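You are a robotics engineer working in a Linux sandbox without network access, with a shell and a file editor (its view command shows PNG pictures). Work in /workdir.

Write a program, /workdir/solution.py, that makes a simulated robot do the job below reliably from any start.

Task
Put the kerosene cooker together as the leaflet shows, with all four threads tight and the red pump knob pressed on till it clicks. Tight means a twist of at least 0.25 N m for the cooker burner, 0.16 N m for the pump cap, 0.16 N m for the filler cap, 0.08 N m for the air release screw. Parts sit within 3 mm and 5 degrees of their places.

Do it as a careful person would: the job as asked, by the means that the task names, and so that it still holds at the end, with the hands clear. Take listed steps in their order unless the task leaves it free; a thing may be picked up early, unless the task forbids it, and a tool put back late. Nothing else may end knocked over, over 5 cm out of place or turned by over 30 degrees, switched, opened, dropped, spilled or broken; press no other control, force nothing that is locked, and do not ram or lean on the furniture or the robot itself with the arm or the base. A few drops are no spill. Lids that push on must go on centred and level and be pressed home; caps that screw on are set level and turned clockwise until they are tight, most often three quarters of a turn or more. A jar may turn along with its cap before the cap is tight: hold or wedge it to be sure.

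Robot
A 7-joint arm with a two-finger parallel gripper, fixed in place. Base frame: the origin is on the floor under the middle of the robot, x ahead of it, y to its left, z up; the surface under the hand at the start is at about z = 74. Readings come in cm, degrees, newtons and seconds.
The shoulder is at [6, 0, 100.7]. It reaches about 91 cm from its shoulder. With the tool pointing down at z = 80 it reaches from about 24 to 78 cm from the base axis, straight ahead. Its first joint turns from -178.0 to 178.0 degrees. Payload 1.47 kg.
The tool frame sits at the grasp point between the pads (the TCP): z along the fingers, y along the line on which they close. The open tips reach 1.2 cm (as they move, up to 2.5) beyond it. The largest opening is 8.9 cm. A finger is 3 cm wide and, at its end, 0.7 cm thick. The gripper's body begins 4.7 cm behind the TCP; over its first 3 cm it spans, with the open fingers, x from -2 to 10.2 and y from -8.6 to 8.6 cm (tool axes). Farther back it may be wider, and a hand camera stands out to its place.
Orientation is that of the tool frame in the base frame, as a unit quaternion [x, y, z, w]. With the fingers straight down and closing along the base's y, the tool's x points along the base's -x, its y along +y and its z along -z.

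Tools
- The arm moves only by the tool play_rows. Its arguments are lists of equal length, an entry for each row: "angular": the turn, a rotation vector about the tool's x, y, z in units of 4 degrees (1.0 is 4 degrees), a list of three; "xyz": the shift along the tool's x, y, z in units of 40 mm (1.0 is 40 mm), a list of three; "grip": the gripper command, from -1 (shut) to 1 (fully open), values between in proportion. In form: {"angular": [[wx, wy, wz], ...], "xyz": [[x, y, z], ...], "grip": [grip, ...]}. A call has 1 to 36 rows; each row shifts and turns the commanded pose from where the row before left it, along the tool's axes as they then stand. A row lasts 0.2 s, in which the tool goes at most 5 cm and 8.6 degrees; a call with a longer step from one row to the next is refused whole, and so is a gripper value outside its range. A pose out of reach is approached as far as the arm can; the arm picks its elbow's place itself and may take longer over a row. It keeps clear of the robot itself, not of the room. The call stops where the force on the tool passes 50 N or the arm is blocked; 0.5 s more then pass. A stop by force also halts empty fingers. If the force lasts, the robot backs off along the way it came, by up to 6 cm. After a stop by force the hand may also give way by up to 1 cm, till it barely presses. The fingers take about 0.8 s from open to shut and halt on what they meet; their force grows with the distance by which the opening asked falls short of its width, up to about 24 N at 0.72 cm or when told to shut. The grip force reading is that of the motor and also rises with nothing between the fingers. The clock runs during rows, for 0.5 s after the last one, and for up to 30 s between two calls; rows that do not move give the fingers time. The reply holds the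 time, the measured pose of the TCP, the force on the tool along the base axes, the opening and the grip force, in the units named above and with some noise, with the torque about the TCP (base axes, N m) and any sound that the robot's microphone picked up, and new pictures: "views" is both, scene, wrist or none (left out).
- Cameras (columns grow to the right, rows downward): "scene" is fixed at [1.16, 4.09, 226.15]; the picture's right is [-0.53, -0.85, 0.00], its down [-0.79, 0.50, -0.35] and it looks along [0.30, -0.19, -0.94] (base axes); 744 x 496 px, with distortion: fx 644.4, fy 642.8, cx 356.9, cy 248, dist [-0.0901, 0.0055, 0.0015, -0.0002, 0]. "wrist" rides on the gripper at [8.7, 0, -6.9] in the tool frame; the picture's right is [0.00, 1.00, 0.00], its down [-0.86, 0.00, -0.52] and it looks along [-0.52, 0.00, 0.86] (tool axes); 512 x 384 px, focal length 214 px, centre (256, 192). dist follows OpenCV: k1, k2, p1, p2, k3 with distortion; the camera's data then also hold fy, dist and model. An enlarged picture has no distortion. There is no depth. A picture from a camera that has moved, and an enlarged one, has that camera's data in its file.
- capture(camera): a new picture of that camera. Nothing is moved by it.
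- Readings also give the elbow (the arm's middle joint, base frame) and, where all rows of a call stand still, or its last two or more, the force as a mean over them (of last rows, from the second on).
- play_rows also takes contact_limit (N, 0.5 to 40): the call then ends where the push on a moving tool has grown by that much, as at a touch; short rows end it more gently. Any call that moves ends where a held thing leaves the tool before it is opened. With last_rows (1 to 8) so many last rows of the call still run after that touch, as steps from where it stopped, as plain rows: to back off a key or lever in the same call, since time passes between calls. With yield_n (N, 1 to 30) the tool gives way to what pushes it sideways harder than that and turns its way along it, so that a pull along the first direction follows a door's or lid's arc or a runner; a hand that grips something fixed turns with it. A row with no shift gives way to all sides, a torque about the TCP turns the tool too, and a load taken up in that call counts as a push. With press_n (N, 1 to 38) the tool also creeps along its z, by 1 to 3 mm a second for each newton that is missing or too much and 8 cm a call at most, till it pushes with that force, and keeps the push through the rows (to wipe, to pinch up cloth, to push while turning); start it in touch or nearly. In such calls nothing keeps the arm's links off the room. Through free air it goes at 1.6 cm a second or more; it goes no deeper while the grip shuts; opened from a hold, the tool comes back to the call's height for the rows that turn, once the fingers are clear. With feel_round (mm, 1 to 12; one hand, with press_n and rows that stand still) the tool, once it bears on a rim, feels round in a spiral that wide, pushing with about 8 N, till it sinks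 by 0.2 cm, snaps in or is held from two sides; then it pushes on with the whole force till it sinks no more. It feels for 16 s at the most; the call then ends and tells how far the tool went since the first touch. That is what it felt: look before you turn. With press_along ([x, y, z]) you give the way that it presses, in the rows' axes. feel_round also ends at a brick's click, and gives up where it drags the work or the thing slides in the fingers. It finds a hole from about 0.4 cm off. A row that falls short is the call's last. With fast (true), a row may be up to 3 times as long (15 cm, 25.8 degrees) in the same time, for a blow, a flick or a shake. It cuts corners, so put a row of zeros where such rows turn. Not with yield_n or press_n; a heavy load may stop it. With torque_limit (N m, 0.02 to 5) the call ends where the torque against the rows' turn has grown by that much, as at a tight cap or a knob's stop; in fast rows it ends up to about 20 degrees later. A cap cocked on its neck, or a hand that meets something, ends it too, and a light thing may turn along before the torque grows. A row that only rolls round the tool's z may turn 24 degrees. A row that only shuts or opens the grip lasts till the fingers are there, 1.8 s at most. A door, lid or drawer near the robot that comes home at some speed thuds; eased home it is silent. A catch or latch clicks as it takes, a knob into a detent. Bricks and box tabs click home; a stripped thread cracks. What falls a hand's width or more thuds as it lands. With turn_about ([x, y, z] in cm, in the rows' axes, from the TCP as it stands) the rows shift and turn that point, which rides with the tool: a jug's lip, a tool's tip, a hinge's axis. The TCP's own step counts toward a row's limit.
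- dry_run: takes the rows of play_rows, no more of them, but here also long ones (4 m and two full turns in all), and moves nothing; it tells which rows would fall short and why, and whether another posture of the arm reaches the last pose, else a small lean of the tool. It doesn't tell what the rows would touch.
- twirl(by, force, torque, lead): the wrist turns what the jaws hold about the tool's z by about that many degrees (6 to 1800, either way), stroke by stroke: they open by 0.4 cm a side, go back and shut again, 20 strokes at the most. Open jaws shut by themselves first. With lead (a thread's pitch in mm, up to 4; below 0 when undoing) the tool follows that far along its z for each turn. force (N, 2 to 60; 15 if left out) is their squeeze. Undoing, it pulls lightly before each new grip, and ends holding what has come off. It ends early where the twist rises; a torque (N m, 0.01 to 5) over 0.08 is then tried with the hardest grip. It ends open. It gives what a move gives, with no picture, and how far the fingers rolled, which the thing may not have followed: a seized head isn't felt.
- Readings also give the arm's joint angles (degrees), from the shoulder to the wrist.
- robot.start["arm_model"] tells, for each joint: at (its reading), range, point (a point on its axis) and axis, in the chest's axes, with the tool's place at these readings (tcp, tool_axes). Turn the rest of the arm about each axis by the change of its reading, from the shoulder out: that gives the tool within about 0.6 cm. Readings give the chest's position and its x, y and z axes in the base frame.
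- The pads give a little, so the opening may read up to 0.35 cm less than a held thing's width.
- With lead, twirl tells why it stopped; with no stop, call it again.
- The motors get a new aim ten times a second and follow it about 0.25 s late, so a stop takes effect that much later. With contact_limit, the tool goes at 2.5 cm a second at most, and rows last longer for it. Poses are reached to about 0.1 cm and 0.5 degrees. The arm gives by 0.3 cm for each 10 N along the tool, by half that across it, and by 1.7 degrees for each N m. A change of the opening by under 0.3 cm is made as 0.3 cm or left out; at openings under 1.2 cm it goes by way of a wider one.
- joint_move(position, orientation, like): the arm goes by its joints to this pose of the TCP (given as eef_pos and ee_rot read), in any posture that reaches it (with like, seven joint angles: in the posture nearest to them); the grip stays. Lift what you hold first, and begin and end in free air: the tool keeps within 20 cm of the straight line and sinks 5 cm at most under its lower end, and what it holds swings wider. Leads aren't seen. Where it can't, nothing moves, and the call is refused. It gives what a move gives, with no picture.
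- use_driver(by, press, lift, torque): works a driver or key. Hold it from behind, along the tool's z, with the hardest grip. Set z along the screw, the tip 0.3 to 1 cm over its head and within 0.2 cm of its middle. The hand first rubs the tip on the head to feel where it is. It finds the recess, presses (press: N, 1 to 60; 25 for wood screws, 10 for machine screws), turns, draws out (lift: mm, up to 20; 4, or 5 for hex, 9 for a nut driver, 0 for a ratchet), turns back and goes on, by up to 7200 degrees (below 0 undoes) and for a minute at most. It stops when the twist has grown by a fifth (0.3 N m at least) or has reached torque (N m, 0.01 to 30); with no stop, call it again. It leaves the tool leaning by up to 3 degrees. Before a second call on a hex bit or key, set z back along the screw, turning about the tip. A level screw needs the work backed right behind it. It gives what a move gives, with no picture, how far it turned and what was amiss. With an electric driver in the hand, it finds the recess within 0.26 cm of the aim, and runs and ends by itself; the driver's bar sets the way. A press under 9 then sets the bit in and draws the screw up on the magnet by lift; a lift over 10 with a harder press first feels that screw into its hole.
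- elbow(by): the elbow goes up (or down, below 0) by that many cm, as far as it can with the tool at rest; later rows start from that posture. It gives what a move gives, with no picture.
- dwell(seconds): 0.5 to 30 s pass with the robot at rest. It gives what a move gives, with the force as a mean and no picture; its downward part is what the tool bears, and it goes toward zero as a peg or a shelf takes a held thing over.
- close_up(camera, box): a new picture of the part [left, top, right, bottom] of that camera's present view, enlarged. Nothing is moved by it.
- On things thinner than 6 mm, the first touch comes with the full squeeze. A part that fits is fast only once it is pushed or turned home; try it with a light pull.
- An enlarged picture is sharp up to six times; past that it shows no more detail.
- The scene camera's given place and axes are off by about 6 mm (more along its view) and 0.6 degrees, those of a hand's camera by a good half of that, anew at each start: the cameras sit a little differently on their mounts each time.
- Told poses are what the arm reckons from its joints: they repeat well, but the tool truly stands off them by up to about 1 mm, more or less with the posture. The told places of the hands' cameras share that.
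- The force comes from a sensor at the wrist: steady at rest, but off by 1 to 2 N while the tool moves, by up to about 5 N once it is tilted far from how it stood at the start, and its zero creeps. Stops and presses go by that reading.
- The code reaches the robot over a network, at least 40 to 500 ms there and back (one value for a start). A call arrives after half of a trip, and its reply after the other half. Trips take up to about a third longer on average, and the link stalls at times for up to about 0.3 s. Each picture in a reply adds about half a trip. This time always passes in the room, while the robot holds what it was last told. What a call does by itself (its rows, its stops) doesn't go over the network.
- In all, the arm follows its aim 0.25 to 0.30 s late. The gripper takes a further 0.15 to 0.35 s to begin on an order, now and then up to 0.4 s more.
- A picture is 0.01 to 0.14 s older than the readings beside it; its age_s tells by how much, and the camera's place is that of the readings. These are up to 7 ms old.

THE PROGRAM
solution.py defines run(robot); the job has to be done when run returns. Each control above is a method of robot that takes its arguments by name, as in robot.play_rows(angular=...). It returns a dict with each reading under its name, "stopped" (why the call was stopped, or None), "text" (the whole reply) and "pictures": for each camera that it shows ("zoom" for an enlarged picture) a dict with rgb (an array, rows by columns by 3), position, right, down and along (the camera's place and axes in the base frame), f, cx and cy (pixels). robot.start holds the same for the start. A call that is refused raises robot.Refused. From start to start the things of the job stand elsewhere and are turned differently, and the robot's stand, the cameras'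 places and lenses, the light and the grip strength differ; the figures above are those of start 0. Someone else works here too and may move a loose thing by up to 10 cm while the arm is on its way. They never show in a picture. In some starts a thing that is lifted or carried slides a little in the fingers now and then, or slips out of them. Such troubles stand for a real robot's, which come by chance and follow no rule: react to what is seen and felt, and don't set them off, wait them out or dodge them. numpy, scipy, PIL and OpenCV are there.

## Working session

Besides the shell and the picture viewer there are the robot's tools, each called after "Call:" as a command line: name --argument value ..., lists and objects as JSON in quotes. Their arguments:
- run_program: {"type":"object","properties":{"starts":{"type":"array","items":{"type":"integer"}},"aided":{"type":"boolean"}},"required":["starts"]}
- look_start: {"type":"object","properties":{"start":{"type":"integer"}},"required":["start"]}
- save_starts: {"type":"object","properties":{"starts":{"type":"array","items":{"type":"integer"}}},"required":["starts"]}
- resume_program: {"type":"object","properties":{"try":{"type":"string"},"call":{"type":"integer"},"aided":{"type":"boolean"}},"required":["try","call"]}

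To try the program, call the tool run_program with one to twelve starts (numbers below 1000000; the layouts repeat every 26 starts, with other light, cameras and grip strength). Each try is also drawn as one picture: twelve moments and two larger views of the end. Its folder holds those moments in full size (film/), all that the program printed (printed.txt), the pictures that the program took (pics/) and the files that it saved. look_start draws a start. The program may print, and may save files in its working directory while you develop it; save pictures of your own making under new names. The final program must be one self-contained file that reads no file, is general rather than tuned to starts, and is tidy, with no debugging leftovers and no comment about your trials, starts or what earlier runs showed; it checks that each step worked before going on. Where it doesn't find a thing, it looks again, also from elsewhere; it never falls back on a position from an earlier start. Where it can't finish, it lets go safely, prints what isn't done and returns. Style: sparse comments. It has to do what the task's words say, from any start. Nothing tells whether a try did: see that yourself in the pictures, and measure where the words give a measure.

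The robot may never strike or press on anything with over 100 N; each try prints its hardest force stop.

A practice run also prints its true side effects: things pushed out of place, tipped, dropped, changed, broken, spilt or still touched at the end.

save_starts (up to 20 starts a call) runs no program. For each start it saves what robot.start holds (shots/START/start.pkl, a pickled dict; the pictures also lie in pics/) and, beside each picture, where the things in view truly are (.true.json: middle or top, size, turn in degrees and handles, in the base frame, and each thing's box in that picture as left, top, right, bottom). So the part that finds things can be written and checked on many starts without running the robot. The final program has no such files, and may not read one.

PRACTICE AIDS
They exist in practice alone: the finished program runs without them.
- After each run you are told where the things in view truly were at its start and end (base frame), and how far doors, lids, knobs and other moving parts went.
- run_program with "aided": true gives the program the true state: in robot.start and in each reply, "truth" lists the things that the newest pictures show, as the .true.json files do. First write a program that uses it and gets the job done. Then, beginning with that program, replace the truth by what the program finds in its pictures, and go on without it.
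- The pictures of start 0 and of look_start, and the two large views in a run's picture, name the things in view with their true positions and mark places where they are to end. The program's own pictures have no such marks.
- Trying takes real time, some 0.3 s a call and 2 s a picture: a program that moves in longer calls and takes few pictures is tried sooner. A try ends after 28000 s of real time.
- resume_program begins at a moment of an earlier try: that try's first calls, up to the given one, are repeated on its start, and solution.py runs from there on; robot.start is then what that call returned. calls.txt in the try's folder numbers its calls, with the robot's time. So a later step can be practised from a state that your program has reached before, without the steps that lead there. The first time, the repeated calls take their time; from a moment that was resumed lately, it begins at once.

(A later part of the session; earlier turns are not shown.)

```bash
cd /workdir && cat src/a_geometry.py src/b_things.py src/c_pictures.py
```

```text
"""Puts the kerosene cooker together in the order of its leaflet. Units: cm, degrees, N."""
import contextlib
import itertools
import re

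import cv2
import numpy as np
from scipy import ndimage
from scipy.optimize import least_squares
from scipy.spatial.transform import Rotation

TABLE = 74.0
UP = np.array([0.0, 0.0, 1.0])


class Trouble(Exception):
    """A step did not work out."""


class Lost(Trouble):
    """A thing is not where it was."""

    def __init__(self, name):
        super().__init__(f'the {name} is not where it was')
        self.name = name


# ---------------------------------------------------------------- geometry

def turn(axis, degrees):
    c, s = np.cos(np.radians(degrees)), np.sin(np.radians(degrees))
    i, j = {'x': (1, 2), 'y': (2, 0), 'z': (0, 1)}[axis]
    R = np.eye(3)
    R[i, i], R[i, j], R[j, i], R[j, j] = c, -s, s, c
    return R


def pose(position=(0, 0, 0), R=None):
    T = np.eye(4)
    T[:3, 3] = position
    if R is not None:
        T[:3, :3] = R
    return T


def twist(x):
    """The pose of a shift x[:3] and a rotation vector x[3:]."""
    return pose(x[:3], cv2.Rodrigues(np.radians(np.asarray(x[3:6], float)))[0])


def inverse(T):
    return pose(-T[:3, :3].T @ T[:3, 3], T[:3, :3].T)


def apply(T, points):
    return np.asarray(points, float) @ T[:3, :3].T + T[:3, 3]


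def raised(T, height):
    return pose(height * UP) @ T


def standing(x, y, yaw=0.0):
    return pose([x, y, TABLE], turn('z', yaw))


def heading(vector):
    return np.degrees(np.arctan2(vector[1], vector[0]))


def wrap(degrees):
    return (degrees + 180) % 360 - 180


def unit(vector):
    return vector / np.maximum(np.linalg.norm(vector, axis=-1, keepdims=True), 1e-9)


def tilt(T):
    return np.degrees(np.arccos(np.clip(T[2, 2], -1, 1)))


def apart(A, B):
    return np.linalg.norm(A[:2, 3] - B[:2, 3])


def hand_axes(yaw, lean=0.0):
    """Fingers down, the camera's side towards yaw and lifted by lean."""
    return turn('z', yaw) @ turn('x', 180) @ turn('y', lean)


def hand_angles(T):
    yaw = heading(T[:3, 1]) + 90
    z = turn('z', -yaw) @ T[:3, 2]
    return yaw, np.degrees(np.arctan2(z[0], -z[2]))


def circle(radius, z, x=0.0, y=0.0):
    t = np.linspace(0, 2 * np.pi, int(np.clip(30 * radius, 24, 60)), endpoint=False)
    return np.c_[x + radius * np.cos(t), y + radius * np.sin(t), z + 0 * t, -np.sin(t), np.cos(t), 0 * t]


def lines(corners, gap=0.15, closed=False):
    corners = np.array(corners, float)
    samples = []
    for a, b in zip(corners, np.roll(corners, -1, 0) if closed else corners[1:]):
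        n = max(1, int(np.linalg.norm(b - a) / gap))
        samples += [np.r_[a + (b - a) * (i + 0.5) / n, unit(b - a)] for i in range(n)]
    return np.array(samples)


def polygon(radius, z, sides, first):
    return lines([turn('z', first + 360 * i / sides) @ [radius, 0, z] for i in range(sides)], closed=True)


def tube(outer, low, high, inner=-1e3):
    return pose([0, 0, -(low + high) / 2]), 'tube', (inner, outer, (high - low) / 2)


def box(low, high):
    low, high = np.array(low, float), np.array(high, float)
    return pose(-(low + high) / 2), 'box', np.abs(high - low) / 2


class Shape:
    """Sharp edges and round flanks to match with pictures, and solids that hide or obstruct."""

    def __init__(self, edges=(), solids=(), flanks=()):
        self.edges = np.vstack([np.zeros((0, 6)), *edges])
        self.solids = list(solids)
        self.flanks = [f if len(f) == 4 else (np.eye(4), *f) for f in flanks]

    def __add__(self, other):
        return Shape([self.edges, other.edges], self.solids + other.solids, self.flanks + other.flanks)

    def at(self, T):
        edges = np.c_[apply(T, self.edges[:, :3]), self.edges[:, 3:] @ T[:3, :3].T]
        return Shape([edges], [(S @ inverse(T), kind, size) for S, kind, size in self.solids],
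                     [(T @ F, *size) for F, *size in self.flanks])

    def distance(self, points):
        nearest = np.full(np.shape(points)[:-1], np.inf)
        for S, kind, size in self.solids:
            q = apply(S, points)
            if kind == 'box':
                d = np.abs(q) - size
            else:
                r = np.hypot(q[..., 0], q[..., 1])
                d = np.stack([np.maximum(size[0] - r, r - size[1]), np.abs(q[..., 2]) - size[2]], -1)
            nearest = np.minimum(nearest, np.linalg.norm(np.maximum(d, 0), axis=-1) + np.minimum(d.max(-1), 0))
        return nearest

    def hides(self, points, eye, near_eye=False):
        """Whether it stands in the line of sight, close to the points or close to the eye."""
        steps = np.r_[0.12, 0.22, 0.35, np.arange(0.5, 3, 0.18), np.arange(3, 16, 0.45)][None]
        if near_eye:
            steps = np.maximum(steps, np.linalg.norm(eye - points, axis=1)[:, None] - 20 + steps)
        return (self.distance(points[:, None] + unit(eye - points)[:, None] * steps[..., None]) < -0.025).any(1)

    def outline(self, eye):
        """Points and tangents of the edges that face the eye."""
        edges = [self.edges]
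        for F, radius, low, high in self.flanks:
            e = apply(inverse(F), eye)
            spread = np.degrees(np.arccos(min(1, radius / np.hypot(e[0], e[1]))))
            for side in (-spread, spread):
                R = turn('z', heading(e) + side)
                edges.append(lines(apply(F, [R @ [radius, 0, low], R @ [radius, 0, high]]),
                                   max(0.12, (high - low) / 25)))
        edges = np.vstack(edges)
        return edges[~self.hides(edges[:, :3], eye)]


def revolved(circles, tubes, flanks=()):
    return Shape([circle(*c) for c in circles], [tube(*t) for t in tubes], flanks)


def fourfold(shape):
    return sum((shape.at(pose(R=turn('z', a))) for a in (90, 180, 270)), shape)


def finger_tip(opening):
    """How far the tips stand beyond the TCP: they swing on links 5.5 cm long."""
    return np.sqrt(5.5 ** 2 - (opening / 2 - 0.9) ** 2) - 3.0


def gripper(opening):
    tip, y = finger_tip(opening), opening / 2
    solids = [box([-2.2, -5.2, -16], [2.2, 5.2, -4.5])]
    for s in (-1, 1):
        solids += [box([-1.6, s * (y - 0.03), tip - 4], [1.6, s * (y + 1.0), tip + 0.1]),
                   box([-1.7, s * (y + 0.3), tip - 5], [1.7, s * (y + 1.8), tip - 2]),
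                   box([-1.7, s * min(y, max(1.2, y - 1)), -9], [1.7, s * (y + 4.4), tip - 4.2])]
    return Shape(solids=solids)


def hand_balls(opening):
    """Balls (x, y, z, radius) that wrap the hand, in the tool's frame."""
    tip, y = finger_tip(opening), opening / 2
    balls = [(9.5, 0, -8.1, 2.3), (7, 0, -10.8, 1.2), (5, 0, -13, 1.5),
             (0, 0, -17, 4.3), (0, 0, -21, 4.8), (0, 0, -25, 5)]
    balls += [(-4.3, b, z, 1.6) for b in (-1.6, 0, 1.6) for z in (-9.4, -11.5, -13.5)]
    balls += [(0, b, z, r) for b in (-2.9, 0, 2.9) for z, r in ((-6.8, 2.3), (-10, 2.8), (-13.5, 3.4))]
    for s in (-1, 1):
        balls += [(x, s * (y + r), tip - back, r) for x in (-1.15, -0.4, 0.4, 1.15)
                  for back, r in ((0.35, 0.37), (1.1, 0.42), (2, 0.5), (3, 0.6))]
        balls += [(x, s * (y + 0.9), tip - 4.5, 1.2) for x in (-0.6, 0.6)]
        balls += [(0, s * (y + 1.8), tip - 6.3, 1.6), (0, s * (3.6 + 0.8 * y), -7.3, 1.6)]
    return np.array(balls, float)


# ---------------------------------------------------------------- the things, each with its foot at the origin

CUP = revolved([(2.69, 1.4), (2.49, 1.4), (0.54, 0.28)], [(2.69, 0, 1.4, 2.49), (2.69, 0, 0.28, 0.54)],
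               [(2.7, 0.2, 1.3)])
BURNER = revolved([(0.6, 5.68), (2.9, 4.3), (2.05, 5.8), (2.26, 5.8)],
                  [(2.3, 4.3, 5.8, 2.0), (2.9, 4, 4.3), (0.6, 4.3, 5.68), (1.28, 0, 1.6), (1.1, 2.2, 4)])
WHOLE_BURNER = BURNER + revolved([(1.28, 0), (0.6, 0), (1.28, 1.6), (2.9, 4)], [], [(1.28, 0.1, 1.5), (2.28, 4.5, 5.6)])
INNER_CAP = revolved([(1.0, 2.5), (1.2, 2.3)], [(1.2, 0, 2.3), (1.0, 0, 2.5)], [(1.2, 0.2, 2.2)])
OUTER_CAP = revolved([(1.7, 3.17), (1.9, 2.97)], [(1.9, 0, 2.97), (1.7, 0, 3.17)], [(1.9, 0.2, 2.9)])
WIND_RING = revolved([(2.78, 2.6), (2.38, 2.6)], [(2.78, 0, 2.6, 2.38)], [(2.78, 0.2, 2.5)])
FILLER_CAP = revolved([(1.4, 1.6), (1.6, 1.4)], [(1.6, 0, 1.4), (1.4, 0, 1.6)])
PUMP_CAP = revolved([(0.41, 1.45), (1.56, 1.45)], [(1.56, 0, 1.45, 0.41)])
KNOB = revolved([(1.1, 1.9), (1.3, 1.7), (1.3, 0.05)], [(1.3, 0, 1.7), (1.1, 0, 1.9)], [(1.3, 0.2, 1.6)])
LEG = revolved([(0.2, 14.1), (0.6, 12.8), (0.6, 0.15)], [(0.6, 0, 12.8), (0.4, 12.8, 13.7)],
               [(0.6, 0.5, 12.6), (0.4, 12.9, 13.6)])
LEG_ENDS = Shape([circle(0.2, 14.1), circle(0.6, 12.8), circle(0.6, 0.05)], LEG.solids, [(0.4, 12.9, 13.6)])
SPIGOT = revolved([(0.2, 14.1), (0.6, 12.8)], [(0.6, 0, 12.8), (0.4, 12.8, 13.7)], [(0.4, 12.9, 13.6)])
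PLUNGER = revolved([(0.22, 9.8), (0.85, 3.05)], [(0.85, 0, 3.05), (0.34, 3, 9.6)], [(0.34, 3.6, 9.5)])
WHOLE_PLUNGER = Shape([circle(0.85, 3.05), circle(0.85, 1.5), circle(0.5, 0)], PLUNGER.solids,
                      [(0.85, 0.2, 2.9), (0.33, 3.2, 9.5)])

PAN_SUPPORT = fourfold(Shape(
    [circle(0.46, 1.4, 7.5, 7.5), circle(1.08, 1.4, 7.5, 7.5)]
    + [lines([(x, s * 0.6, 1.4), (x, s * 6.2, 1.4)], 0.5) for x in (7.1, 7.9) for s in (-1, 1)]
    + [lines([(7.9, -0.25, 2), (3.4, -0.25, 2), (3.4, 0.25, 2), (7.9, 0.25, 2)], 0.4)],
    [box([7.1, -7.5, 0], [7.9, 7.5, 1.42]), box([3.4, -0.25, 0.6], [7.9, 0.25, 2])]
) + revolved([], [(1.08, 0, 1.4, 0.46)]).at(pose([7.5, 7.5, 0])))

WING = [(0.82, 1.15), (1.43, 1.64), (1.48, 1.79), (1.48, 2.23), (1.38, 2.48), (1.13, 2.58)]
AIR_SCREW = Shape(
    [circle(0.82, 0), circle(0.42, 0), circle(0.82, 1.1)]
    + [lines([(x, y, z) for x, z in WING] + [(-x, y, z) for x, z in WING[::-1]], 0.1) for y in (-0.25, 0.25)],
    [tube(0.82, 0, 1.1), box([-1.43, -0.25, 1.65], [1.43, 0.25, 2.4]), box([-1.1, -0.25, 1.38], [1.1, 0.25, 2.55]),
     box([-0.8, -0.25, 1], [0.8, 0.25, 2])], [(0.82, 0.05, 1.05)])

LEGS = [f'leg {i + 1}' for i in range(4)]
LEG_HOLES = (-8.0, -2.667, 2.667, 8.0)
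HOLDER = Shape([lines([(-10.5, -3, 3.6), (10.5, -3, 3.6), (10.5, 3, 3.6), (-10.5, 3, 3.6)], 0.5, True)],
               [box([-10.5, -3, 0], [10.5, 3, 3.6])])
BLOCK = Shape([lines([(-2.8, -2.8, 4), (2.8, -2.8, 4), (2.8, 2.8, 4), (-2.8, 2.8, 4)], 0.3, True), circle(0.95, 4)],
              [box([-2.8, -2.8, 0], [2.8, 2.8, 3.75])])
LEAFLET = Shape([lines([(0, -21, 20), (0, -21, 0.3), (0, 21, 0.3), (0, 21, 20)], 0.8)],
                [box([0, -21, 0], [0.5, 21, 29.7])]).at(pose(R=turn('y', 30))) \
    + Shape(solids=[box([0, -21, 0], [18, 21, 1]), box([7, -21, 0], [16, 21, 12])])

# The body's origin is under the burner's stud; x runs to the tank, y to the pump's end of it.
SOCKETS = [(-7.5, -7.5), (-7.5, 7.5), (7.5, -7.5), (7.5, 7.5)]
VALVE, FILLER, PUMP = (17.2, -6.63), (17.2, -0.43), (17.2, 5.97)
STUD = Shape([circle(0.39, 6.87), polygon(1.3, 5.2, 6, 30)], [tube(0.45, 5.2, 6.8), tube(1.12, 0, 5.2)])
SOCKET = revolved([(1.05, 5.13), (0.82, 5.13)], [(1.05, 0, 5.13)])
VALVE_STUD = revolved([(0.2, 12.2)], [(0.25, 11, 12.15), (0.65, 10, 11)], [(0.25, 11.3, 12.1)])
FILLER_NECK = revolved([(1.0, 12.1)], [(1.0, 10, 12.1)])
PUMP_NECK = revolved([(1.2, 12.2), (1.04, 12.2)], [(1.2, 10, 12.2, 1.04)])
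FRAME = Shape(solids=[tube(5.1, -9.7, 9.7)]).at(pose([17.2, 0, 5.5], turn('x', 90))) \
    + fourfold(Shape(solids=[box([7.2, -7.5, 0], [7.8, 7.5, 2.6])])) \
    + Shape(solids=[box([0, -0.4, 2.5], [13, 0.4, 4]), box([-0.9, -7.5, 0], [0.9, 7.5, 1]),
                    box([7.5, -8.5, 0], [22, -6.3, 1]), box([7.5, 6.3, 0], [22, 8.5, 1])])
FITTINGS = [(STUD, (0, 0, 6)), (VALVE_STUD, (*VALVE, 12)), (FILLER_NECK, (*FILLER, 12)), (PUMP_NECK, (*PUMP, 12))] \
    + [(SOCKET, (*s, 5)) for s in SOCKETS]
BODY = sum((shape.at(pose([x, y, 0])) for shape, (x, y, _) in FITTINGS), FRAME)


# ---------------------------------------------------------------- pictures

CLEAR, FAINT = 0.38, 0.25  # shares of a shape's edges that a picture bears out


class Picture:
    """A pinhole picture. mount corrects the told camera; hand is what of the robot may be in the way."""

    def __init__(self, data, mount=np.zeros(6), hand=Shape()):
        self.rgb, self.f = data['rgb'], data['f']
        self.centre = np.array([data['cx'], data['cy']]) - 0.5
        if 'dist' in data:
            K = np.array([[self.f, 0, self.centre[0]], [0, data['fy'], self.centre[1]], [0, 0, 1]])
            square = K.copy()
            square[1, 1] = self.f
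            self.rgb = cv2.undistort(self.rgb, K, np.array(data['dist'], float), None, square)
        axes = np.array([data['right'], data['down'], data['along']]).T
        self.told = pose(data['position'], Rotation.from_matrix(axes).as_matrix())
        self.camera = self.told @ twist(mount)
        self.hand = hand
        self.tone = np.sqrt(self.rgb.astype(np.float32) + 4)
        self.fields = {}

    @property
    def eye(self):
        return self.camera[:3, 3]

    def project(self, points):
        q = (points - self.eye) @ self.camera[:3, :3]
        return self.f * q[..., :2] / np.maximum(q[..., 2:], 0.1) + self.centre

    def scale(self, point):
        """Pixels to a centimetre at that point."""
        return self.f / np.linalg.norm(point - self.eye)

    def frames(self, points, margin=3):
        uv = self.project(points)
        return ((uv >= margin) & (uv <= np.array(self.rgb.shape[1::-1]) - 1 - margin)).all(-1)

    def outline(self, shape, T, others=Shape()):
        """The shape's edge samples, in its own frame, that this picture shows."""
        edges = shape.outline(apply(inverse(T), self.eye))
        edges = edges[self.frames(apply(T, edges[:, :3]))]
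        points = apply(T, edges[:, :3])
        return edges[~(self.hand.hides(points, self.eye, True) | others.hides(points, self.eye))]

    def normals(self, points, tangents):
        t = unit(self.project(points + 0.01 * tangents) - self.project(points))
        return np.stack([t[..., 1], -t[..., 0]], -1)

    def field(self, shrink):
        """Edge directions as doubled angles, of length near 1 on any clear edge."""
        if shrink not in self.fields:
            small = cv2.resize(self.tone, None, fx=1 / shrink, fy=1 / shrink, interpolation=cv2.INTER_AREA)
            small = cv2.GaussianBlur(small, (0, 0), 0.9 if shrink == 1 else 0.6)
            gx, gy = cv2.Sobel(small, -1, 1, 0) / 8, cv2.Sobel(small, -1, 0, 1) / 8
            power = (gx * gx + gy * gy).sum(2)
            power += max(0.1 ** 2, 3 * np.percentile(power, 40)) + 0.15 * cv2.dilate(power, np.ones((3, 3)))
            self.fields[shrink] = np.dstack([(gx * gx - gy * gy).sum(2) / power, 2 * (gx * gy).sum(2) / power])
        return self.fields[shrink]

    def agreement(self, points, tangents, shifts, grain):
        """For each shift of the samples, the sum of how well they run along edges."""
        shrink = int(2 ** np.clip(np.round(np.log2(grain * self.scale(points.mean(0)))), 0, 4))
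        n = self.normals(points, tangents)
        wanted = np.c_[n[:, 0] ** 2 - n[:, 1] ** 2, 2 * n[:, 0] * n[:, 1]].astype(np.float32)
        R = self.camera[:3, :3]
        q = ((points - self.eye) @ R).astype(np.float32) + (shifts @ R).astype(np.float32)[:, None]
        uv = q[..., :2] * (np.float32(self.f / shrink) / q[..., 2:])
        uv += ((self.centre + 0.5) / shrink - 0.5).astype(np.float32)
        return np.einsum('mnk,nk->m', cv2.remap(self.field(shrink), uv, None, cv2.INTER_LINEAR), wanted)

    def edges_near(self, points, tangents, reach):
        """The strongest edge across each sample: its pixel, the normal there, and a weight."""
        scale = self.scale(points.mean(0))
        reach = max(1.5, reach * scale)
        uv, n = self.project(points), self.normals(points, tangents)
        offsets = np.arange(-reach - 1.5, reach + 1.6, 0.5)
        across = (uv[:, None] + offsets[:, None] * n[:, None]).astype(np.float32)
        smooth = cv2.GaussianBlur(self.tone, (0, 0), max(0.8, 0.012 * scale))
        profile = cv2.remap(smooth, across, None, cv2.INTER_LINEAR, borderMode=cv2.BORDER_REPLICATE)
        slope = np.linalg.norm(profile[:, 2:] - profile[:, :-2], axis=2)
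        a, b, c, offsets = slope[:, :-2], slope[:, 1:-1], slope[:, 2:], offsets[2:-2]
        peaks = np.where((b > a) & (b >= c), b * np.exp(-(offsets / reach) ** 2), 0)
        best = np.arange(len(uv)), peaks.argmax(1)
        found = offsets[best[1]] + 0.25 * (a[best] - c[best]) / np.minimum(a[best] - 2 * b[best] + c[best], -1e-6)
        return uv + found[:, None] * n, n / scale, np.clip(peaks[best] / 0.25 - 0.2, 0, 1)


class Match:
    """Fits a shape to pictures. It may shift and turn by span, along and about the axes of pivot; each cm and
    degree of that takes cost off its score."""

    def __init__(self, pictures, shape, T, span, pivot=None, others=Shape(), cost=np.zeros(6)):
        self.pictures, self.shape, self.others, self.cost = pictures, shape, others, np.array(cost)
        self.pivot = pose(T[:3, 3]) if pivot is None else pivot
        self.rest = inverse(self.pivot) @ T
        self.span = np.array(span, float)
        self.x = np.zeros(6)
        self.score = 0.0

    def placed(self, x):
        return self.pivot @ twist(x) @ self.rest

    @property
    def pose(self):
        return self.placed(self.x)

    @property
    def clear(self):
        """Whether the pictures bear it out; less is asked of a fit right where it was expected."""
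        return self.score > (FAINT if np.hypot(*self.x[:2]) < 0.25 else CLEAR)

    @property
    def count(self):
        return sum(len(edges) for _, edges in self.sights(self.x))

    def sights(self, x):
        sights = [(p, p.outline(self.shape, self.placed(x), self.others)) for p in self.pictures]
        return [(p, edges) for p, edges in sights if len(edges) >= 8]

    def rate(self, sights, x, shifts, grain):
        T = self.placed(x)
        total = np.zeros(len(shifts))
        for p, edges in sights:
            total += p.agreement(apply(T, edges[:, :3]), edges[:, 3:] @ T[:3, :3].T,
                                 shifts @ self.pivot[:3, :3].T, grain)
        price = np.abs(x[:3] + shifts) @ self.cost[:3] + np.abs(x[3:]) @ self.cost[3:]
        return total / max(20, sum(len(edges) for _, edges in sights)) - price

    def search(self, grain=0.04, fine=0.03):
        """Coarse to fine over the whole span, following up the few best places."""
        lever = np.sqrt((apply(self.rest, self.shape.edges[:, :3]) ** 2).sum(1).mean())
        steps = np.r_[1, 1, 1, np.full(3, np.degrees(1 / lever))]
        while np.prod(2 * np.ceil(self.span / steps / grain) + 1) > 40000:
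            grain *= 1.2
        starts, counts = [self.x], np.ceil(self.span / steps / grain)
        while True:
            axes = [np.arange(-n, n + 1) * s * grain for n, s in zip(counts, steps)]
            shifts = np.array(list(itertools.product(*axes[:3])))
            found = []
            for start in starts:
                sights, seen_at = self.sights(start), start
                for angles in itertools.product(*axes[3:]):
                    x = start + np.r_[0, 0, 0, angles]
                    if np.abs(x - seen_at).max() > 20:
                        sights, seen_at = self.sights(x), x
                    scores = np.concatenate([self.rate(sights, x, part, grain)
                                             for part in np.array_split(shifts, 1 + len(shifts) // 4000)])
                    found += [(scores[i], x + np.r_[shifts[i], 0, 0, 0]) for i in np.argsort(-scores)[:40]]
            found.sort(key=lambda f: -f[0])
            starts = []
            for _, x in found[:400]:
                if len(starts) < 6 and all(np.abs((x - s) / steps).max() > 2.1 * grain for s in starts):
                    starts.append(x)
            if grain <= fine:
                self.score, self.x = found[0]
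                return self
            grain, counts = grain / 2, np.where(self.span > 0, [2, 2, 2, 1, 1, 1], 0)

    def refine(self, mount=None, reaches=(0.08, 0.05, 0.035)):
        """Least squares on the edges; with mount, the camera's seat is fitted too and returned."""
        free = self.span > 0
        count = free.sum()

        def spread(v):
            x = self.x.copy()
            x[free] = v[:count]
            if mount is not None:
                for p in self.pictures:
                    p.camera = p.told @ twist(v[count:])
            return x

        v = np.r_[self.x[free], [] if mount is None else mount]
        loose = np.r_[self.span[free], [] if mount is None else np.ones(6)]
        for reach in reaches:
            T = self.pose
            pairs = [(p, e[:, :3], *p.edges_near(apply(T, e[:, :3]), e[:, 3:] @ T[:3, :3].T, reach))
                     for p, e in self.sights(self.x)]

            def misfit(v):
                T = self.placed(spread(v))
                return np.concatenate([((p.project(apply(T, e)) - uv) * n).sum(1) * w for p, e, uv, n, w in pairs]
                                      + [0.02 * v / loose])

            v = least_squares(misfit, v, loss='cauchy', f_scale=0.4 * reach, x_scale=loose, max_nfev=15).x
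            self.x = spread(v)
        self.score = self.rate(self.sights(self.x), self.x, np.zeros((1, 3)), 0.03)[0]
        return self if mount is None else v[count:]


def locate(pictures, shape, T, span, **options):
    return Match(pictures, shape, T, span, **options).search().refine()


def calibrate(pictures, body):
    """The hand camera's true seat and the body's pose, from close-ups of the body's fittings."""
    pairs = []
    for p, (shape, spot) in pictures:
        match = Match([p], shape, body @ pose([spot[0], spot[1], 0]), [2.2, 2.2, 0, 0, 0, 0]).search()
        if match.score > 0.4:
            pairs.append((p, spot, p.project(apply(match.pose, [0, 0, spot[2]]))))

    def misfit(v):
        T = body @ twist([v[0], v[1], 0, 0, 0, v[2]])
        errors = []
        for p, spot, uv in pairs:
            p.camera = p.told @ twist(v[3:])
            errors += list((p.project(apply(T, spot)) - uv) / p.scale(apply(T, spot)))
        return np.r_[errors, 0.05 * v[3:]]

    v = least_squares(misfit, np.zeros(9), loss='soft_l1', f_scale=0.1).x
    v = least_squares(misfit, v, loss='cauchy', f_scale=0.05).x
    good = np.hypot(*misfit(v)[:-6].reshape(-1, 2).T) < 0.2
    if good.sum() < 8:
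        raise Trouble('the fittings of the body were not made out')
    match = Match([p for (p, _, _), ok in zip(pairs, good) if ok], BODY, body @ twist([v[0], v[1], 0, 0, 0, v[2]]),
                  [1, 1, 0, 0, 0, 3])
    mount = match.refine(v[3:], (0.12, 0.08, 0.05, 0.035))
    return mount, match.pose
```

```bash
cd /workdir && cat src/d_survey.py
```

```text
# ---------------------------------------------------------------- finding things on the table

CELL = 0.4
CELLS = np.dstack(np.meshgrid(np.arange(-50, 115, CELL), np.arange(-110, 110, CELL), indexing='ij'))


def cell(point):
    return tuple(np.clip(np.round((point[:2] - CELLS[0, 0]) / CELL).astype(int), 0, np.array(CELLS.shape[:2]) - 1))


class Looks:
    """How a thing shows from above: a patch of colour at some height, about the point centre."""

    shaft = None

    def __init__(self, shape, colour, height, patch, size, symmetry=1, centre=(0, 0), rest=np.eye(4), spin=0):
        self.shape, self.colour, self.height, self.patch, self.size = shape, colour, height, patch, size
        self.symmetry, self.spin, self.step = symmetry, spin, min(15, 60 / size)
        self.inland = 3 if colour == 'paper' else -size / 2
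        self.rest, self.offset = rest, pose([-centre[0], -centre[1], 0]) @ rest
        self.span = [1 + size / 10, 1 + size / 10, 0, 0, 0, 1.5 * self.step if symmetry > 1 else spin]


def slab(x, y):
    return Shape(solids=[box([-x, -y, -1], [x, y, 1])]), np.hypot(x, y)


def disc(radius):
    return Shape(solids=[tube(radius, -1, 1)]), radius


class Survey:
    """Overview pictures, sorted by colour and laid flat on the table."""

    def __init__(self, table=None):
        self.views, self.table = [], table

    def add(self, picture):
        r, g, b = np.moveaxis(np.log(cv2.GaussianBlur(picture.rgb.astype(np.float32), (0, 0), 1.3) + 3), 2, 0)
        tint = np.dstack([r - g, g - b, (r + g) / 2])
        if self.table is None:
            self.table = self.warmest_plain(tint[::4, ::4].reshape(-1, 3))
        red, yellow, light = np.moveaxis(tint - self.table, 2, 0)
        masks = {'bare': (np.abs(red) < 0.08) & (np.abs(yellow) < 0.08) & (light > -0.7),
                 'green': red < -0.35, 'red': (red > 0.3) & (yellow < -0.1), 'brass': (yellow > 0.3) & (red > -0.2),
                 'wood': (red > 0.13) & (red < 0.65) & (np.abs(yellow - 0.15) < 0.25),
                 'paper': (np.abs(red) < 0.2) & (yellow < -0.08) & (light > -0.45)}
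        masks['steel'] = ~masks['bare'] & (np.abs(red) < 0.3) & (yellow < 0.15) & ((yellow < -0.06) | (light < -0.6))
        masks['shiny'] = masks['steel'] & (yellow < -0.06) & (light > -0.8)
        u, v = np.meshgrid(np.arange(8, r.shape[1], 16), np.arange(8, r.shape[0], 16))
        rays = unit(np.dstack([u - picture.centre[0], v - picture.centre[1], picture.f + 0 * u]))
        hidden = picture.hand.hides(apply(picture.camera, 20 * rays.reshape(-1, 3)), picture.eye).reshape(u.shape)
        masks['any'] = cv2.resize(np.uint8(~hidden), r.shape[::-1], interpolation=cv2.INTER_NEAREST) > 0
        masks = {name: np.uint8(255) * (mask & masks['any']) for name, mask in masks.items()}
        masks['shiny'] = cv2.GaussianBlur(masks['shiny'], (0, 0), 4)
        self.views.append((picture, masks))

    @staticmethod
    def warmest_plain(tints):
        warmth = tints[:, 0] + tints[:, 1]
        level = np.percentile(warmth, 91)
        for _ in range(5):
            tint = np.median(tints[np.abs(warmth - level) < 0.07], 0)
            level = tint[0] + tint[1]
        return tint

    def share(self, colour, height=0.0, points=CELLS):
        """For points at that height, the share of the views in which they have the colour."""
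        points = np.dstack([points, np.full(points.shape[:2], TABLE + height)])
        count, seen = np.zeros((2, *points.shape[:2]), np.float32)
        for picture, masks in self.views:
            uv = picture.project(points).astype(np.float32)
            count += cv2.remap(masks[colour], uv, None, cv2.INTER_LINEAR)
            seen += cv2.remap(masks['any'], uv, None, cv2.INTER_LINEAR)
        return count / np.maximum(seen, 255)

    def table_top(self):
        """For each cell, how far it lies within the table's edge."""
        labels, _ = ndimage.label(ndimage.binary_opening(self.share('bare') > 0.6, iterations=3))
        top = np.zeros(labels.shape, np.uint8)
        if labels.any():
            wide = np.flatnonzero(np.bincount(labels.ravel())[1:] > 150 / CELL ** 2) + 1
            corners = np.argwhere(np.isin(labels, wide) if len(wide) else labels)[:, ::-1]
            cv2.fillConvexPoly(top, cv2.convexHull(np.int32(corners)), 1)
        return CELL * (ndimage.distance_transform_edt(top) - ndimage.distance_transform_edt(1 - top))

    def candidates(self, looks, free, count):
        """The likeliest poses of a patch of that colour and outline with bare table round it."""
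        inside, around = self.share(looks.colour, looks.height), self.share('bare', looks.height)
        span = np.arange(-int(looks.size / CELL) - 6, int(looks.size / CELL) + 7) * CELL
        offsets = np.dstack([*np.meshgrid(span, span, indexing='ij'), np.zeros((len(span),) * 2)])
        found = []
        for yaw in np.arange(0, looks.symmetry, looks.step):
            gap = looks.patch.distance(offsets @ turn('z', yaw))
            core, band = np.float32(gap < 0.05), np.float32((gap > 0.7) & (gap < 2))
            fill = cv2.filter2D(inside, -1, core / core.sum())
            fit = fill * (1 + cv2.filter2D(around - inside, -1, band / band.sum())) * free
            peaks = np.argwhere((fit == cv2.dilate(fit, np.ones((9, 9)))) & (fit > 0.25))
            found += [(fit[i, j], standing(*CELLS[i, j], yaw)) for i, j in peaks]
        best = []
        for fit, T in sorted(found, key=lambda f: -f[0]):
            if len(best) < count and all(apart(T, B) > 2.5 or T[:3, 0] @ B[:3, 0] < 0.9 for _, B in best):
                best.append((fit, T))
        return best

    def streaks(self):
        """Long and thin shiny patches: each with its picture and the pixels of its two ends."""
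        for picture, masks in self.views:
            for contour in cv2.findContours(np.uint8(masks['shiny'] > 110), cv2.RETR_LIST, cv2.CHAIN_APPROX_SIMPLE)[0]:
                middle, (a, b), angle = cv2.minAreaRect(contour)
                if max(a, b) > 4 * max(min(a, b), 8):
                    yield picture, middle + np.outer([-0.5, 0.5], turn('z', angle + 90 * (b > a))[:2, 0] * max(a, b))

    def rods(self, shaft, others, inland):
        """Scores and poses of a part with that shiny shaft. Its ends are at the heights where the views agree."""
        low, high = shaft
        heights = np.array([h for h in itertools.product(np.arange(0.6, 11, 0.2), repeat=2) if min(h) < 6])
        along = np.linspace(-0.075, 1.075, 24)
        for picture, ends in self.streaks():
            rays = np.c_[ends - picture.centre, [picture.f] * 2] @ picture.camera[:3, :3].T
            tips = picture.eye + rays * ((TABLE + heights - picture.eye[2]) / rays[:, 2])[..., None]
            points = tips[:, :1] + (tips[:, 1:] - tips[:, :1]) * along[:, None]
            length = np.linalg.norm(tips[:, 1] - tips[:, 0], axis=1) / (high - low)
            scores = self.share('shiny', points[..., 2] - TABLE, points[..., :2]) @ np.sign(along * (1 - along)) / 20
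            scores -= np.maximum(3 * (length - 1.1), 0.6 * (1 - length).clip(0)) + 0.01 * heights.mean(1)
            best = scores.argmax()
            middle, z = tips[best].mean(0) - 0.15 * UP, unit(tips[best, 1] - tips[best, 0])
            if scores[best] > 0.4 and inland[cell(middle)] > 0 and others.distance(middle) > -0.3 \
                    and others.hides(points[best], picture.eye).mean() < 0.5:
                x = unit(np.cross(UP, z))
                yield scores[best], pose(middle - z * (low + high) / 2, np.c_[x, np.cross(z, x), z])

    def patches(self, looks, load, others, free, count):
        """Scores and poses of the candidates whose edges fit."""
        for fit, T in self.candidates(looks, free, count):
            near = sorted([p for p, _ in self.views if p.frames(T[:3, 3])], key=lambda p: apart(p.camera, T))
            match = Match(near[:3], looks.shape + load, T @ looks.offset, looks.span, T, others).search(0.14, 0.04)
            if match.score > 0.27 and match.count > 0.25 * len(looks.shape.edges):
                yield match.score * min(1, np.sqrt(match.count / 100)) + 0.1 * fit, match.pose

    def find(self, loads, others, catalogue, last):
        """Poses of the named things, each with the shape that it carries, away from the others and rather near
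        their last places: the best fits first, and no two at one place."""
        def likely(name, points):
            return np.maximum(1 - np.linalg.norm(points - last[name][:2, 3], axis=-1) / 40, 0.5) if name in last else 1

        coarse = np.dstack([CELLS[::2, ::2], np.full(CELLS[::2, ::2].shape[:2], TABLE + 0.5)])
        free = cv2.resize(np.float32(others.distance(coarse) > 0.6), CELLS.shape[1::-1])
        fits, inland, count = [], self.table_top(), 4 + max(2, len(loads))
        for name, load in loads.items():
            for looks in catalogue[name]:
                if looks.shaft:
                    seen = [(score * likely(name, T[:2, 3]), T) for score, T in self.rods(looks.shaft, others, inland)]
                else:
                    seen = self.patches(looks, load, others, likely(name, CELLS) * free * (inland > looks.inland), count)
                fits += [(score, name, T) for score, T in seen]
        found = {}
        for _, name, T in sorted(fits, key=lambda f: -f[0]):
            if name not in found and all(apart(T, other) > 2.3 for other in found.values()):
                found[name] = T
        return found
```

```bash
cd /workdir && cat src/e_arm.py src/f_parts.py
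```

```text
# ---------------------------------------------------------------- the arm

CAMERA = pose([8.675, 0, -6.995], np.array([[0, 1, 0], [-0.8558, 0, -0.5173], [-0.5173, 0, 0.8558]]).T)
WIDEST = 8.89
FOREARM = 6.5


def between(A, B, step=4.0, angle=8.0):
    """Evenly spaced poses from A (left out) to B."""
    shift, spin = B[:3, 3] - A[:3, 3], Rotation.from_matrix(A[:3, :3].T @ B[:3, :3]).as_rotvec(degrees=True)
    n = int(max(1, np.ceil(np.linalg.norm(shift) / step), np.ceil(np.linalg.norm(spin) / angle)))
    return [pose(shift * i / n) @ A @ twist(np.r_[0, 0, 0, spin * i / n]) for i in range(1, n + 1)]


class Arm:
    def __init__(self, robot):
        self.robot, self.state = robot, robot.start
        self.grip, self.resting = 1.0, False
        self.mount = np.zeros(6)
        self.lens = robot.start['pictures']['wrist']
        model = robot.start['arm_model']
        chest = pose(robot.start['chest position'], np.array(robot.start['chest axes']).T)
        self.zero, self.limits = np.array(model['at']), np.array(model['range'])
        self.pivots, self.axes = apply(chest, model['point']), unit(np.array(model['axis']) @ chest[:3, :3].T)
        self.tool = chest @ pose(model['tcp'], np.array(model['tool_axes']).T)
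        self.shoulder = self.pivots[1]

    @property
    def pose(self):
        return pose(self.state['eef_pos'], Rotation.from_quat(self.state['ee_rot']).as_matrix())

    @property
    def opening(self):
        return self.state['opening']

    def polar(self, T):
        """Bearing, distance and height of the tool, its yaw from the bearing, and its lean."""
        out = T[:3, 3] - self.shoulder
        yaw, lean = hand_angles(T)
        return np.array([heading(out), np.hypot(out[0], out[1]), T[2, 3], wrap(yaw - heading(out)), lean])

    def present(self):
        """polar() of the tool now, its yaw counted the way that the last joint is wound."""
        now = self.polar(self.pose)
        now[3] = wrap(now[3] + self.state['joint angles'][6]) - self.state['joint angles'][6]
        return now

    def from_polar(self, bearing, distance, height, yaw, lean):
        x, y, _ = self.shoulder + turn('z', bearing) @ [distance, 0, 0]
        return pose([x, y, height], hand_axes(bearing + yaw, lean))

    def wrist(self, T):
        """The way from the shoulder to the last joint but one, which stands beside the tool's axis."""
        out = T[:3, 3] - 24.67 * T[:3, 2] - self.shoulder
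        return out - 7.6 * unit(out - (out @ T[:3, 2]) * T[:3, 2])

    def slack(self, T):
        """By how much the pose lies within the arm's reach."""
        out = self.wrist(T)
        return min(64.9 - np.linalg.norm(out), np.linalg.norm(out) - 18, np.hypot(out[0], out[1]) - 11)

    def drawn_in(self, polar):
        """from_polar(), brought as much nearer to the shoulder as the arm's reach demands."""
        while self.slack(self.from_polar(*polar)) < 0.4 and polar[1] > 45:
            polar = polar - [0, 0.2, 0, 0, 0]
        return self.from_polar(*polar)

    def forearm(self, T):
        """Centres of balls of FOREARM's radius that wrap the wrist and the forearm."""
        out = self.wrist(T)
        return self.shoulder + np.array([out - s * (unit(out) - 0.25 * UP) for s in (0, 7, 14)])

    def links(self, joints):
        """The tool's pose, and each joint's point and axis."""
        T, points, axes = np.eye(4), [], []
        for point, axis, angle in zip(self.pivots, self.axes, joints - self.zero):
            points.append(apply(T, point))
            axes.append(T[:3, :3] @ axis)
            T = T @ pose(point) @ twist(np.r_[0, 0, 0, axis * angle]) @ pose(-point)
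        return T @ self.tool, np.array(points), np.array(axes)

    def posture(self, T):
        """Joint angles for the pose with the elbow up, or None."""
        bearing, _, _, yaw, _ = self.polar(T)
        joints = np.array([bearing, 17, 0, 86, 0, 69, -yaw])
        for i in range(50):
            now, points, axes = self.links(joints)
            error = np.r_[T[:3, 3] - now[:3, 3], 20 * cv2.Rodrigues(T[:3, :3] @ now[:3, :3].T)[0].ravel()]
            if i >= 12 and np.linalg.norm(error) < 0.02:
                return joints
            J = np.vstack([np.cross(axes, now[:3, 3] - points).T, 20 * axes.T])
            upright = np.array([0, 0, 1, 0, 0.25, 0, 0]) * (i < 12)
            step = np.linalg.solve(J.T @ J + np.diag(upright + 0.5), J.T @ error - upright * np.radians(joints))
            joints = joints + np.degrees(step) * min(1, 0.35 / (np.abs(step).max() + 1e-9))
            joints = np.clip(joints, self.limits[:, 0] + 4, self.limits[:, 1] - 4)
        return None

    def call(self, name, **arguments):
        self.state = getattr(self.robot, name)(**arguments)
        self.resting = name == 'dwell'
        return self.state

    def rest(self):
        if not self.resting:
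            self.call('dwell', seconds=0.5)

    def follow(self, poses, **options):
        """Plays the poses as rows; returns why it stopped, or None."""
        for first in range(0, len(poses), 36):
            path = [poses[first - 1] if first else self.pose] + poses[first:first + 36]
            steps = [inverse(A) @ B for A, B in zip(path, path[1:])]
            reply = self.call(
                'play_rows', xyz=[(s[:3, 3] / 4).tolist() for s in steps], grip=[self.grip] * len(steps),
                angular=[(Rotation.from_matrix(s[:3, :3]).as_rotvec(degrees=True) / 4).tolist() for s in steps],
                **options)
            if reply['stopped']:
                return reply['stopped'].split(';')[0]
            if not self.is_at(path[-1], 1.5):
                return 'fell short'
        return None

    def is_at(self, goal, within):
        error = inverse(goal) @ self.pose
        return np.linalg.norm(error[:3, 3]) < within and np.abs(error[:3, :3] - np.eye(3)).max() < within / 10

    def move(self, goal, step, **options):
        return self.follow(between(self.pose, goal, step), **options)

    def rise(self, height, step=2.0):
        """Goes straight up, or as nearly so as the arm reaches."""
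        now, n = self.polar(self.pose), int(np.ceil(height / step))
        return self.follow([self.drawn_in(now + [0, 0, height * (i + 1) / n, 0, 0]) for i in range(n)])

    def edge_to(self, goal):
        """Goes there slowly, ready to stop at a touch."""
        stop = self.move(goal, 0.5, contact_limit=8)
        if stop:
            raise Trouble(f'something is in the way ({stop})')

    def sink_to(self, height, force):
        """Goes down to that height, or until it touches something."""
        return self.move(raised(self.pose, height - self.pose[2, 3]), 0.15, contact_limit=force)

    def settle(self, goal, point=(0, 0, 0), within=0.06):
        """Nudges the tool until the point that rides with it is right over its goal: the joints stick."""
        for _ in range(4):
            self.rest()
            error = apply(goal, point) - apply(self.pose, point)
            if np.hypot(error[0], error[1]) < within:
                return
            self.move(pose(error * [0.7, 0.7, 0]) @ self.pose, 1.0)

    def open(self, width):
        self.grip = float(np.clip(2 * width / WIDEST - 1, -1, 1))
        self.call('play_rows', angular=[[0, 0, 0]], xyz=[[0, 0, 0]], grip=[self.grip])

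    def roll(self, degrees, step, lead=0.0, **options):
        """Turns about the tool's z, clockwise from above, and sinks by lead."""
        n = int(np.ceil(abs(degrees) / step))
        return self.call('play_rows', angular=[[0, 0, degrees / n / 4]] * n, xyz=[[0, 0, lead / n / 4]] * n,
                         grip=[self.grip] * n, **options)['stopped']

    def press(self, force, rows=10, **options):
        """Pushes straight down with that force."""
        return self.call('play_rows', angular=[[0, 0, 0]] * rows, xyz=[[0, 0, 0]] * rows, grip=[self.grip] * rows,
                         press_n=force, press_along=(-self.pose[2, :3]).tolist(), **options)

    def straighten(self):
        """Brings the elbow back up if it has wandered."""
        joints = self.posture(self.pose)
        if joints is not None and np.abs(joints - self.state['joint angles']).max() > 25:
            with contextlib.suppress(self.robot.Refused):
                if self.pose[2, 3] > TABLE + 30:
                    self.call('joint_move', position=self.state['eef_pos'], orientation=self.state['ee_rot'],
                              like=joints.tolist())
                else:
                    self.call('elbow', by=20)

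    def snap(self, *rows):
        """One picture, pieced together from rows of equal close-ups."""
        self.rest()
        tiles = [[self.robot.close_up(camera='wrist', box=[float(b) for b in window])['pictures']['zoom']
                  for window in row] for row in rows]
        data = dict(tiles[0][0], rgb=np.vstack([np.hstack([tile['rgb'] for tile in row]) for row in tiles]))
        tool = np.array([data['right'], data['down'], data['along']]).T @ CAMERA[:3, :3].T
        data['position'] = self.pose[:3, 3] + tool @ CAMERA[:3, 3]
        return Picture(data, self.mount, gripper(self.opening).at(self.pose))

    def overview(self):
        return self.snap(*[[(x, y, x + 160, y + 120) for x in (96, 256)] for y in (0, 120, 240)])

    def look(self, points, margin):
        """A close-up round the points, or None if they are out of view."""
        q = apply(inverse(self.pose @ CAMERA @ twist(self.mount)), np.reshape(points, (-1, 3)))
        if q[:, 2].min() < 2:
            return None
        size = np.array(self.lens['rgb'].shape[1::-1])
        uv = self.lens['f'] * q[:, :2] / q[:, 2:] + [self.lens['cx'], self.lens['cy']]
        pad = (self.lens['f'] * margin * np.linalg.norm(q, axis=1) / q[:, 2] ** 2)[:, None]
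        low, high = np.clip((uv - pad).min(0), 0, size), np.clip((uv + pad).max(0), 0, size)
        if not ((uv.mean(0) > 0) & (uv.mean(0) < size)).all():
            return None
        half = size / 2 * np.clip(((high - low) / size).max(), 1 / 6, 1)
        middle = np.clip((low + high) / 2, half, size - half)
        return self.snap([np.clip(np.r_[middle - half, middle + half], 0, np.r_[size, size])])



# ---------------------------------------------------------------- the parts and their grips

LEANS = (0, 8, 15, 22, 28, 34, -8, -16, -24, 42)


class Grip:
    """How the fingers take a thing that rests on the table: by that width, at point, their lowest corner at
    the height low. sides are the ways that the hand may face, if it matters; rest is how the thing lies."""

    def __init__(self, width, low, point=(0, 0), sides=None, rest=np.eye(4), leans=LEANS):
        self.width, self.low, self.point, self.sides, self.rest, self.leans = width, low, point, sides, rest, leans

    def tool(self, yaw, lean):
        """The tool's pose in the thing's frame."""
        R, aside = hand_axes(yaw, lean), -0.9 * np.clip(lean / 20, -1, 1) if abs(lean) < 45 else -1.45
        height = self.low + (1.45 - abs(aside)) * abs(np.sin(np.radians(lean)))
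        return inverse(self.rest) @ pose(np.r_[self.point, height] - R @ [aside, 0, finger_tip(self.width)], R)


class Lie(Looks):
    """A way that a round part lies: tipped by an angle, the point middle of its axis at a height. The fingers
    carry it by its widest place, at that point. Or they take it by width, their rear corner so far under and along
    its axis, and turn it up by flip."""

    def __init__(self, shape, colour, patch, tipped, widest, width, corner, flip=90, along=(0,), **options):
        angle, middle, height = tipped
        rest = pose(height * UP, turn('x', angle)) @ pose(-middle * UP)
        super().__init__(shape, colour, max(height, 0.8), *patch, rest=rest, spin=180 * (angle < 180), **options)
        _, y, z = apply(rest, [0, -corner[0], corner[1]])
        self.carries = [Grip(widest, max(0.12, height - 0.9), (0, s), (90, -90), rest) for s in along] \
            if self.spin else [Grip(width, z + 0.2, rest=rest)]
        self.lever = Grip(width, z, (0, y), (90,), rest, (max(58, flip - 38),))
        self.flip = flip

    def flat(self, T):
        """The nearest pose in which it lies so on the table."""
        ground = T @ inverse(self.rest)
        return standing(*ground[:2, 3], heading(ground[:3, 0])) @ self.rest

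    def is_flat(self, T):
        points = self.shape.edges[:, :3]
        return np.abs(apply(T, points) - apply(self.flat(T), points))[:, 2].max() < 0.7

    def flip_poses(self, T):
        """The tool's poses that turn the part lying at T up, with its lowest edge on the table."""
        take = T @ self.lever.tool(90, self.lever.leans[0])
        pivot = pose((T @ inverse(self.rest))[:3, 3], take[:3, :3])
        swings = [pivot @ pose(R=turn('y', -a)) @ inverse(pivot) for a in np.linspace(0, self.flip, 17)[1:]]
        return [take] + [raised(S @ take, TABLE - apply(S @ T, self.shape.edges[:, :3])[:, 2].min()) for S in swings]


class Rod(Lie):
    """A long part that lies on the table or across other things. It shows by its shiny shaft, and its ends tell
    which way round it lies."""

    def __init__(self, shape, ends, shaft, *lie, **options):
        super().__init__(shape, 'shiny', disc(1), *lie, **options)
        self.ends, self.shaft = ends, shaft


def tumbled(shape, colour, radius, bore, height):
    """A cap on its side and upside down."""
    whole = Shape([shape.edges, circle(radius - 0.02, 0), circle(bore, 0)], shape.solids, [(radius, 0.1, height - 0.3)])
    width = 2 * radius
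    return [Lie(whole, colour, disc(min(radius, height)), (90, height / 2, radius), width, width,
                (min(radius - 0.12, 2.3), 1.7)),
            Lie(whole, colour, disc(radius), (180, height / 2, height / 2), width, width,
                (min(radius - 1.7, 0.3), height - 0.12))]


class Thread:
    """The twist that is asked, how far it screws down and its pitch, and the grip and stroke that turn it."""

    def __init__(self, twist, depth, pitch, grip=None, stroke=240):
        self.twist, self.depth, self.pitch, self.grip, self.stroke = twist, depth, pitch, grip, stroke
        self.degrees = 360 * depth / pitch


class Part:
    """seat: its foot's place on the body; entry: how far above that it first meets anything; marks: what it
    passes on its way down; symmetry: the turn that leaves it the same; snap: how far it has to be pressed."""

    def __init__(self, name, shape, grip, seat, entry, marks, symmetry=15, thread=None, snap=0.0):
        self.name, self.shape, self.grip, self.seat = name, shape, grip, pose(seat)
        self.entry, self.marks, self.symmetry, self.thread, self.snap = entry, marks, symmetry, thread, snap
        self.loose = thread.depth if thread else snap
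        self.radius = np.hypot(*shape.edges[:, :2].T).max()
        self.height = shape.edges[:, 2].max()

    def lie(self, T):
        """The way that it lies in that pose, or None if it stands."""
        lies = [looks for looks in ANY_LOOKS[self.name] if isinstance(looks, Lie) and tilt(T) > 45]
        return min(lies, key=lambda lie: abs(tilt(lie.rest) - tilt(T)), default=None)

    def carries(self, T):
        """The grips that carry it as it stands or lies in that pose."""
        return self.lie(T).carries if self.lie(T) else [self.grip]

    def balls(self):
        """Balls that wrap it, in its own frame."""
        if self.shape is PAN_SUPPORT:
            return np.array([(*(turn('z', a) @ [7.5, y, 1]), 1.4) for a in (0, 90, 180, 270)
                             for y in np.arange(-7.5, 7, 2.5)])
        r = min(self.radius, 1.0)
        ring = [turn('z', a) @ [self.radius - r, 0, 0] for a in range(0, 360, 45 if self.radius > 1 else 360)]
        return np.array([(x, y, z, 1.2 * r) for x, y, _ in ring for z in np.arange(0.5 * r, self.height, 1.2)])


PARTS = [
    Part('spirit cup', CUP, Grip(5.4, 0.25), (0, 0, 5.2), 1.7, ['stud']),
    Part('burner', BURNER, Grip(4.6, 4.5), (0, 0, 5.5), 1.4, ['stud'], thread=Thread(0.25, 0.6, 0.15)),
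    Part('inner cap', INNER_CAP, Grip(2.4, 1.4), (0, 0, 10.1), 1.3, ['burner']),
    Part('outer cap', OUTER_CAP, Grip(3.8, 1.5), (0, 0, 10.1), 2.6, ['burner']),
    Part('wind ring', WIND_RING, Grip(5.56, 0.8), (0, 0, 9.8), 3.5, ['burner']),
    *[Part(leg, LEG, Grip(1.2, 10.3), (*s, 1.2), 4.0, [f'socket {leg[-1]}']) for leg, s in zip(LEGS, SOCKETS)],
    Part('pan support', PAN_SUPPORT, Grip(0.5, 0.55, (4.85, 0), (0, 180)), (0, 0, 14.0), 1.4, LEGS, 90),
    Part('air screw', AIR_SCREW, Grip(2.96, 1.2, sides=(90, -90)), (*VALVE, 11.2), 1.0, ['valve'],
         thread=Thread(0.08, 0.6, 0.1, Grip(0.5, 1.3), 180)),
    Part('filler cap', FILLER_CAP, Grip(3.2, 0.25), (*FILLER, 11.1), 1.0, ['filler'], thread=Thread(0.16, 0.3, 0.1)),
    Part('plunger', PLUNGER, Grip(0.68, 7.7), (*PUMP, 6.0), 6.2, ['pump']),
    Part('pump cap', PUMP_CAP, Grip(3.2, 0.25), (*PUMP, 11.2), 4.6, ['plunger', 'pump'], thread=Thread(0.16, 0.3, 0.1)),
    Part('knob', KNOB, Grip(2.6, 0.3), (*PUMP, 14.75), 1.1, ['plunger'], snap=0.2),
]
PART = {part.name: part for part in PARTS}
NECK = Grip(2.0, 10.9)

SHAPES = {'body': BODY, 'holder': HOLDER, 'block': BLOCK, 'leaflet': LEAFLET, **{p.name: p.shape for p in PARTS}}
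MARKS = dict(zip(['stud', 'valve', 'filler', 'pump', 'socket 1', 'socket 2', 'socket 3', 'socket 4'], FITTINGS))
STOCK = {'holder': {leg: pose([x, 0, 0.6]) for leg, x in zip(LEGS, LEG_HOLES)}, 'block': {'plunger': pose([0, 0, 0.6])}}

LOOKS = {
    'body': [Looks(BODY, 'green', 6, *slab(5.2, 9.9), 360, (17.2, 0))],
    'leaflet': [Looks(LEAFLET, 'paper', 0, *slab(3, 21.5), 360, (3, 0))],
    'holder': [Looks(HOLDER, 'wood', 3.3, *slab(10.5, 3), 180)],
    'block': [Looks(BLOCK, 'wood', 3.7, *slab(2.8, 2.8), 90)],
    'pan support': [Looks(PAN_SUPPORT, 'steel', 1, PAN_SUPPORT.at(pose([0, 0, -1])), 12, 90)],
    'knob': [Looks(KNOB, 'red', 1.5, *disc(1.3))],
    'burner': [Looks(BURNER, 'brass', 4.5, *disc(2.8))],
    'spirit cup': [Looks(CUP, 'brass', 1, *disc(2.7))],
    'pump cap': [Looks(PUMP_CAP, 'brass', 1.2, *disc(1.6))],
    'air screw': [Looks(AIR_SCREW, 'brass', 1.3, *disc(1.0), spin=90),
                  Lie(AIR_SCREW, 'brass', disc(1.2), (112, 2.05, 0.44), 2.96, 2.96, (0.39, 2), 96, centre=(0, 0.7))],
    'wind ring': [Looks(WIND_RING, 'steel', 1.8, *disc(2.8))],
    'outer cap': [Looks(OUTER_CAP, 'steel', 2.5, *disc(1.9))],
    'filler cap': [Looks(FILLER_CAP, 'steel', 1.2, *disc(1.6))],
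    'inner cap': [Looks(INNER_CAP, 'steel', 2, *disc(1.2))],
}
FALLEN = {
    **dict.fromkeys(LEGS, [Looks(LEG, 'steel', 13, *disc(0.65)),
                           Rod(LEG, LEG_ENDS, (0, 14), (90, 7, 0.6), 1.2, 1.2, (0.48, 8),
                               along=(0, 3, -3, 5.5, -4.5))]),
    'plunger': [Looks(PLUNGER, 'brass', 2.8, *disc(0.85)),
                Rod(WHOLE_PLUNGER, WHOLE_PLUNGER, (3, 9.8), (91, 2.25, 0.84), 1.7, 1.7, (0.7, 2.2), 91)],
    'burner': [Lie(WHOLE_BURNER, 'brass', disc(2.6), (67.5, 4.15, 2.76), 5.8, 4.6, (1.45, 4.95), 67.5, centre=(0, 0.5)),
               Lie(WHOLE_BURNER, 'brass', disc(2.6), (111, 4.15, 2.76), 5.8, 4.6, (1.45, 6.8), 42, centre=(0, 0.5)),
               Lie(WHOLE_BURNER, 'brass', disc(2.8), (180, 4.15, 1.65), 5.8, 2.56, (0.3, 1.6), 100)],
    'spirit cup': tumbled(CUP, 'brass', 2.7, 0.7, 1.4),
    'inner cap': tumbled(INNER_CAP, 'steel', 1.2, 0.9, 2.5),
    'outer cap': tumbled(OUTER_CAP, 'steel', 1.9, 1.48, 3.17),
    'wind ring': tumbled(WIND_RING, 'steel', 2.78, 2.38, 2.6)[:1],
    'filler cap': tumbled(FILLER_CAP, 'steel', 1.6, 1.22, 1.6),
    'pump cap': tumbled(PUMP_CAP, 'brass', 1.6, 1.32, 1.45),
    'knob': tumbled(KNOB, 'red', 1.3, 0.5, 1.9),
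}
ANY_LOOKS = {name: LOOKS.get(name, []) + FALLEN.get(name, []) for name in SHAPES}
ALIKE = [['body'], ['leaflet'], ['holder'], ['block'], ['pan support'], ['knob'], LEGS, ['plunger'],
         ['burner', 'spirit cup', 'pump cap', 'air screw'], ['wind ring', 'outer cap', 'filler cap', 'inner cap']]
```

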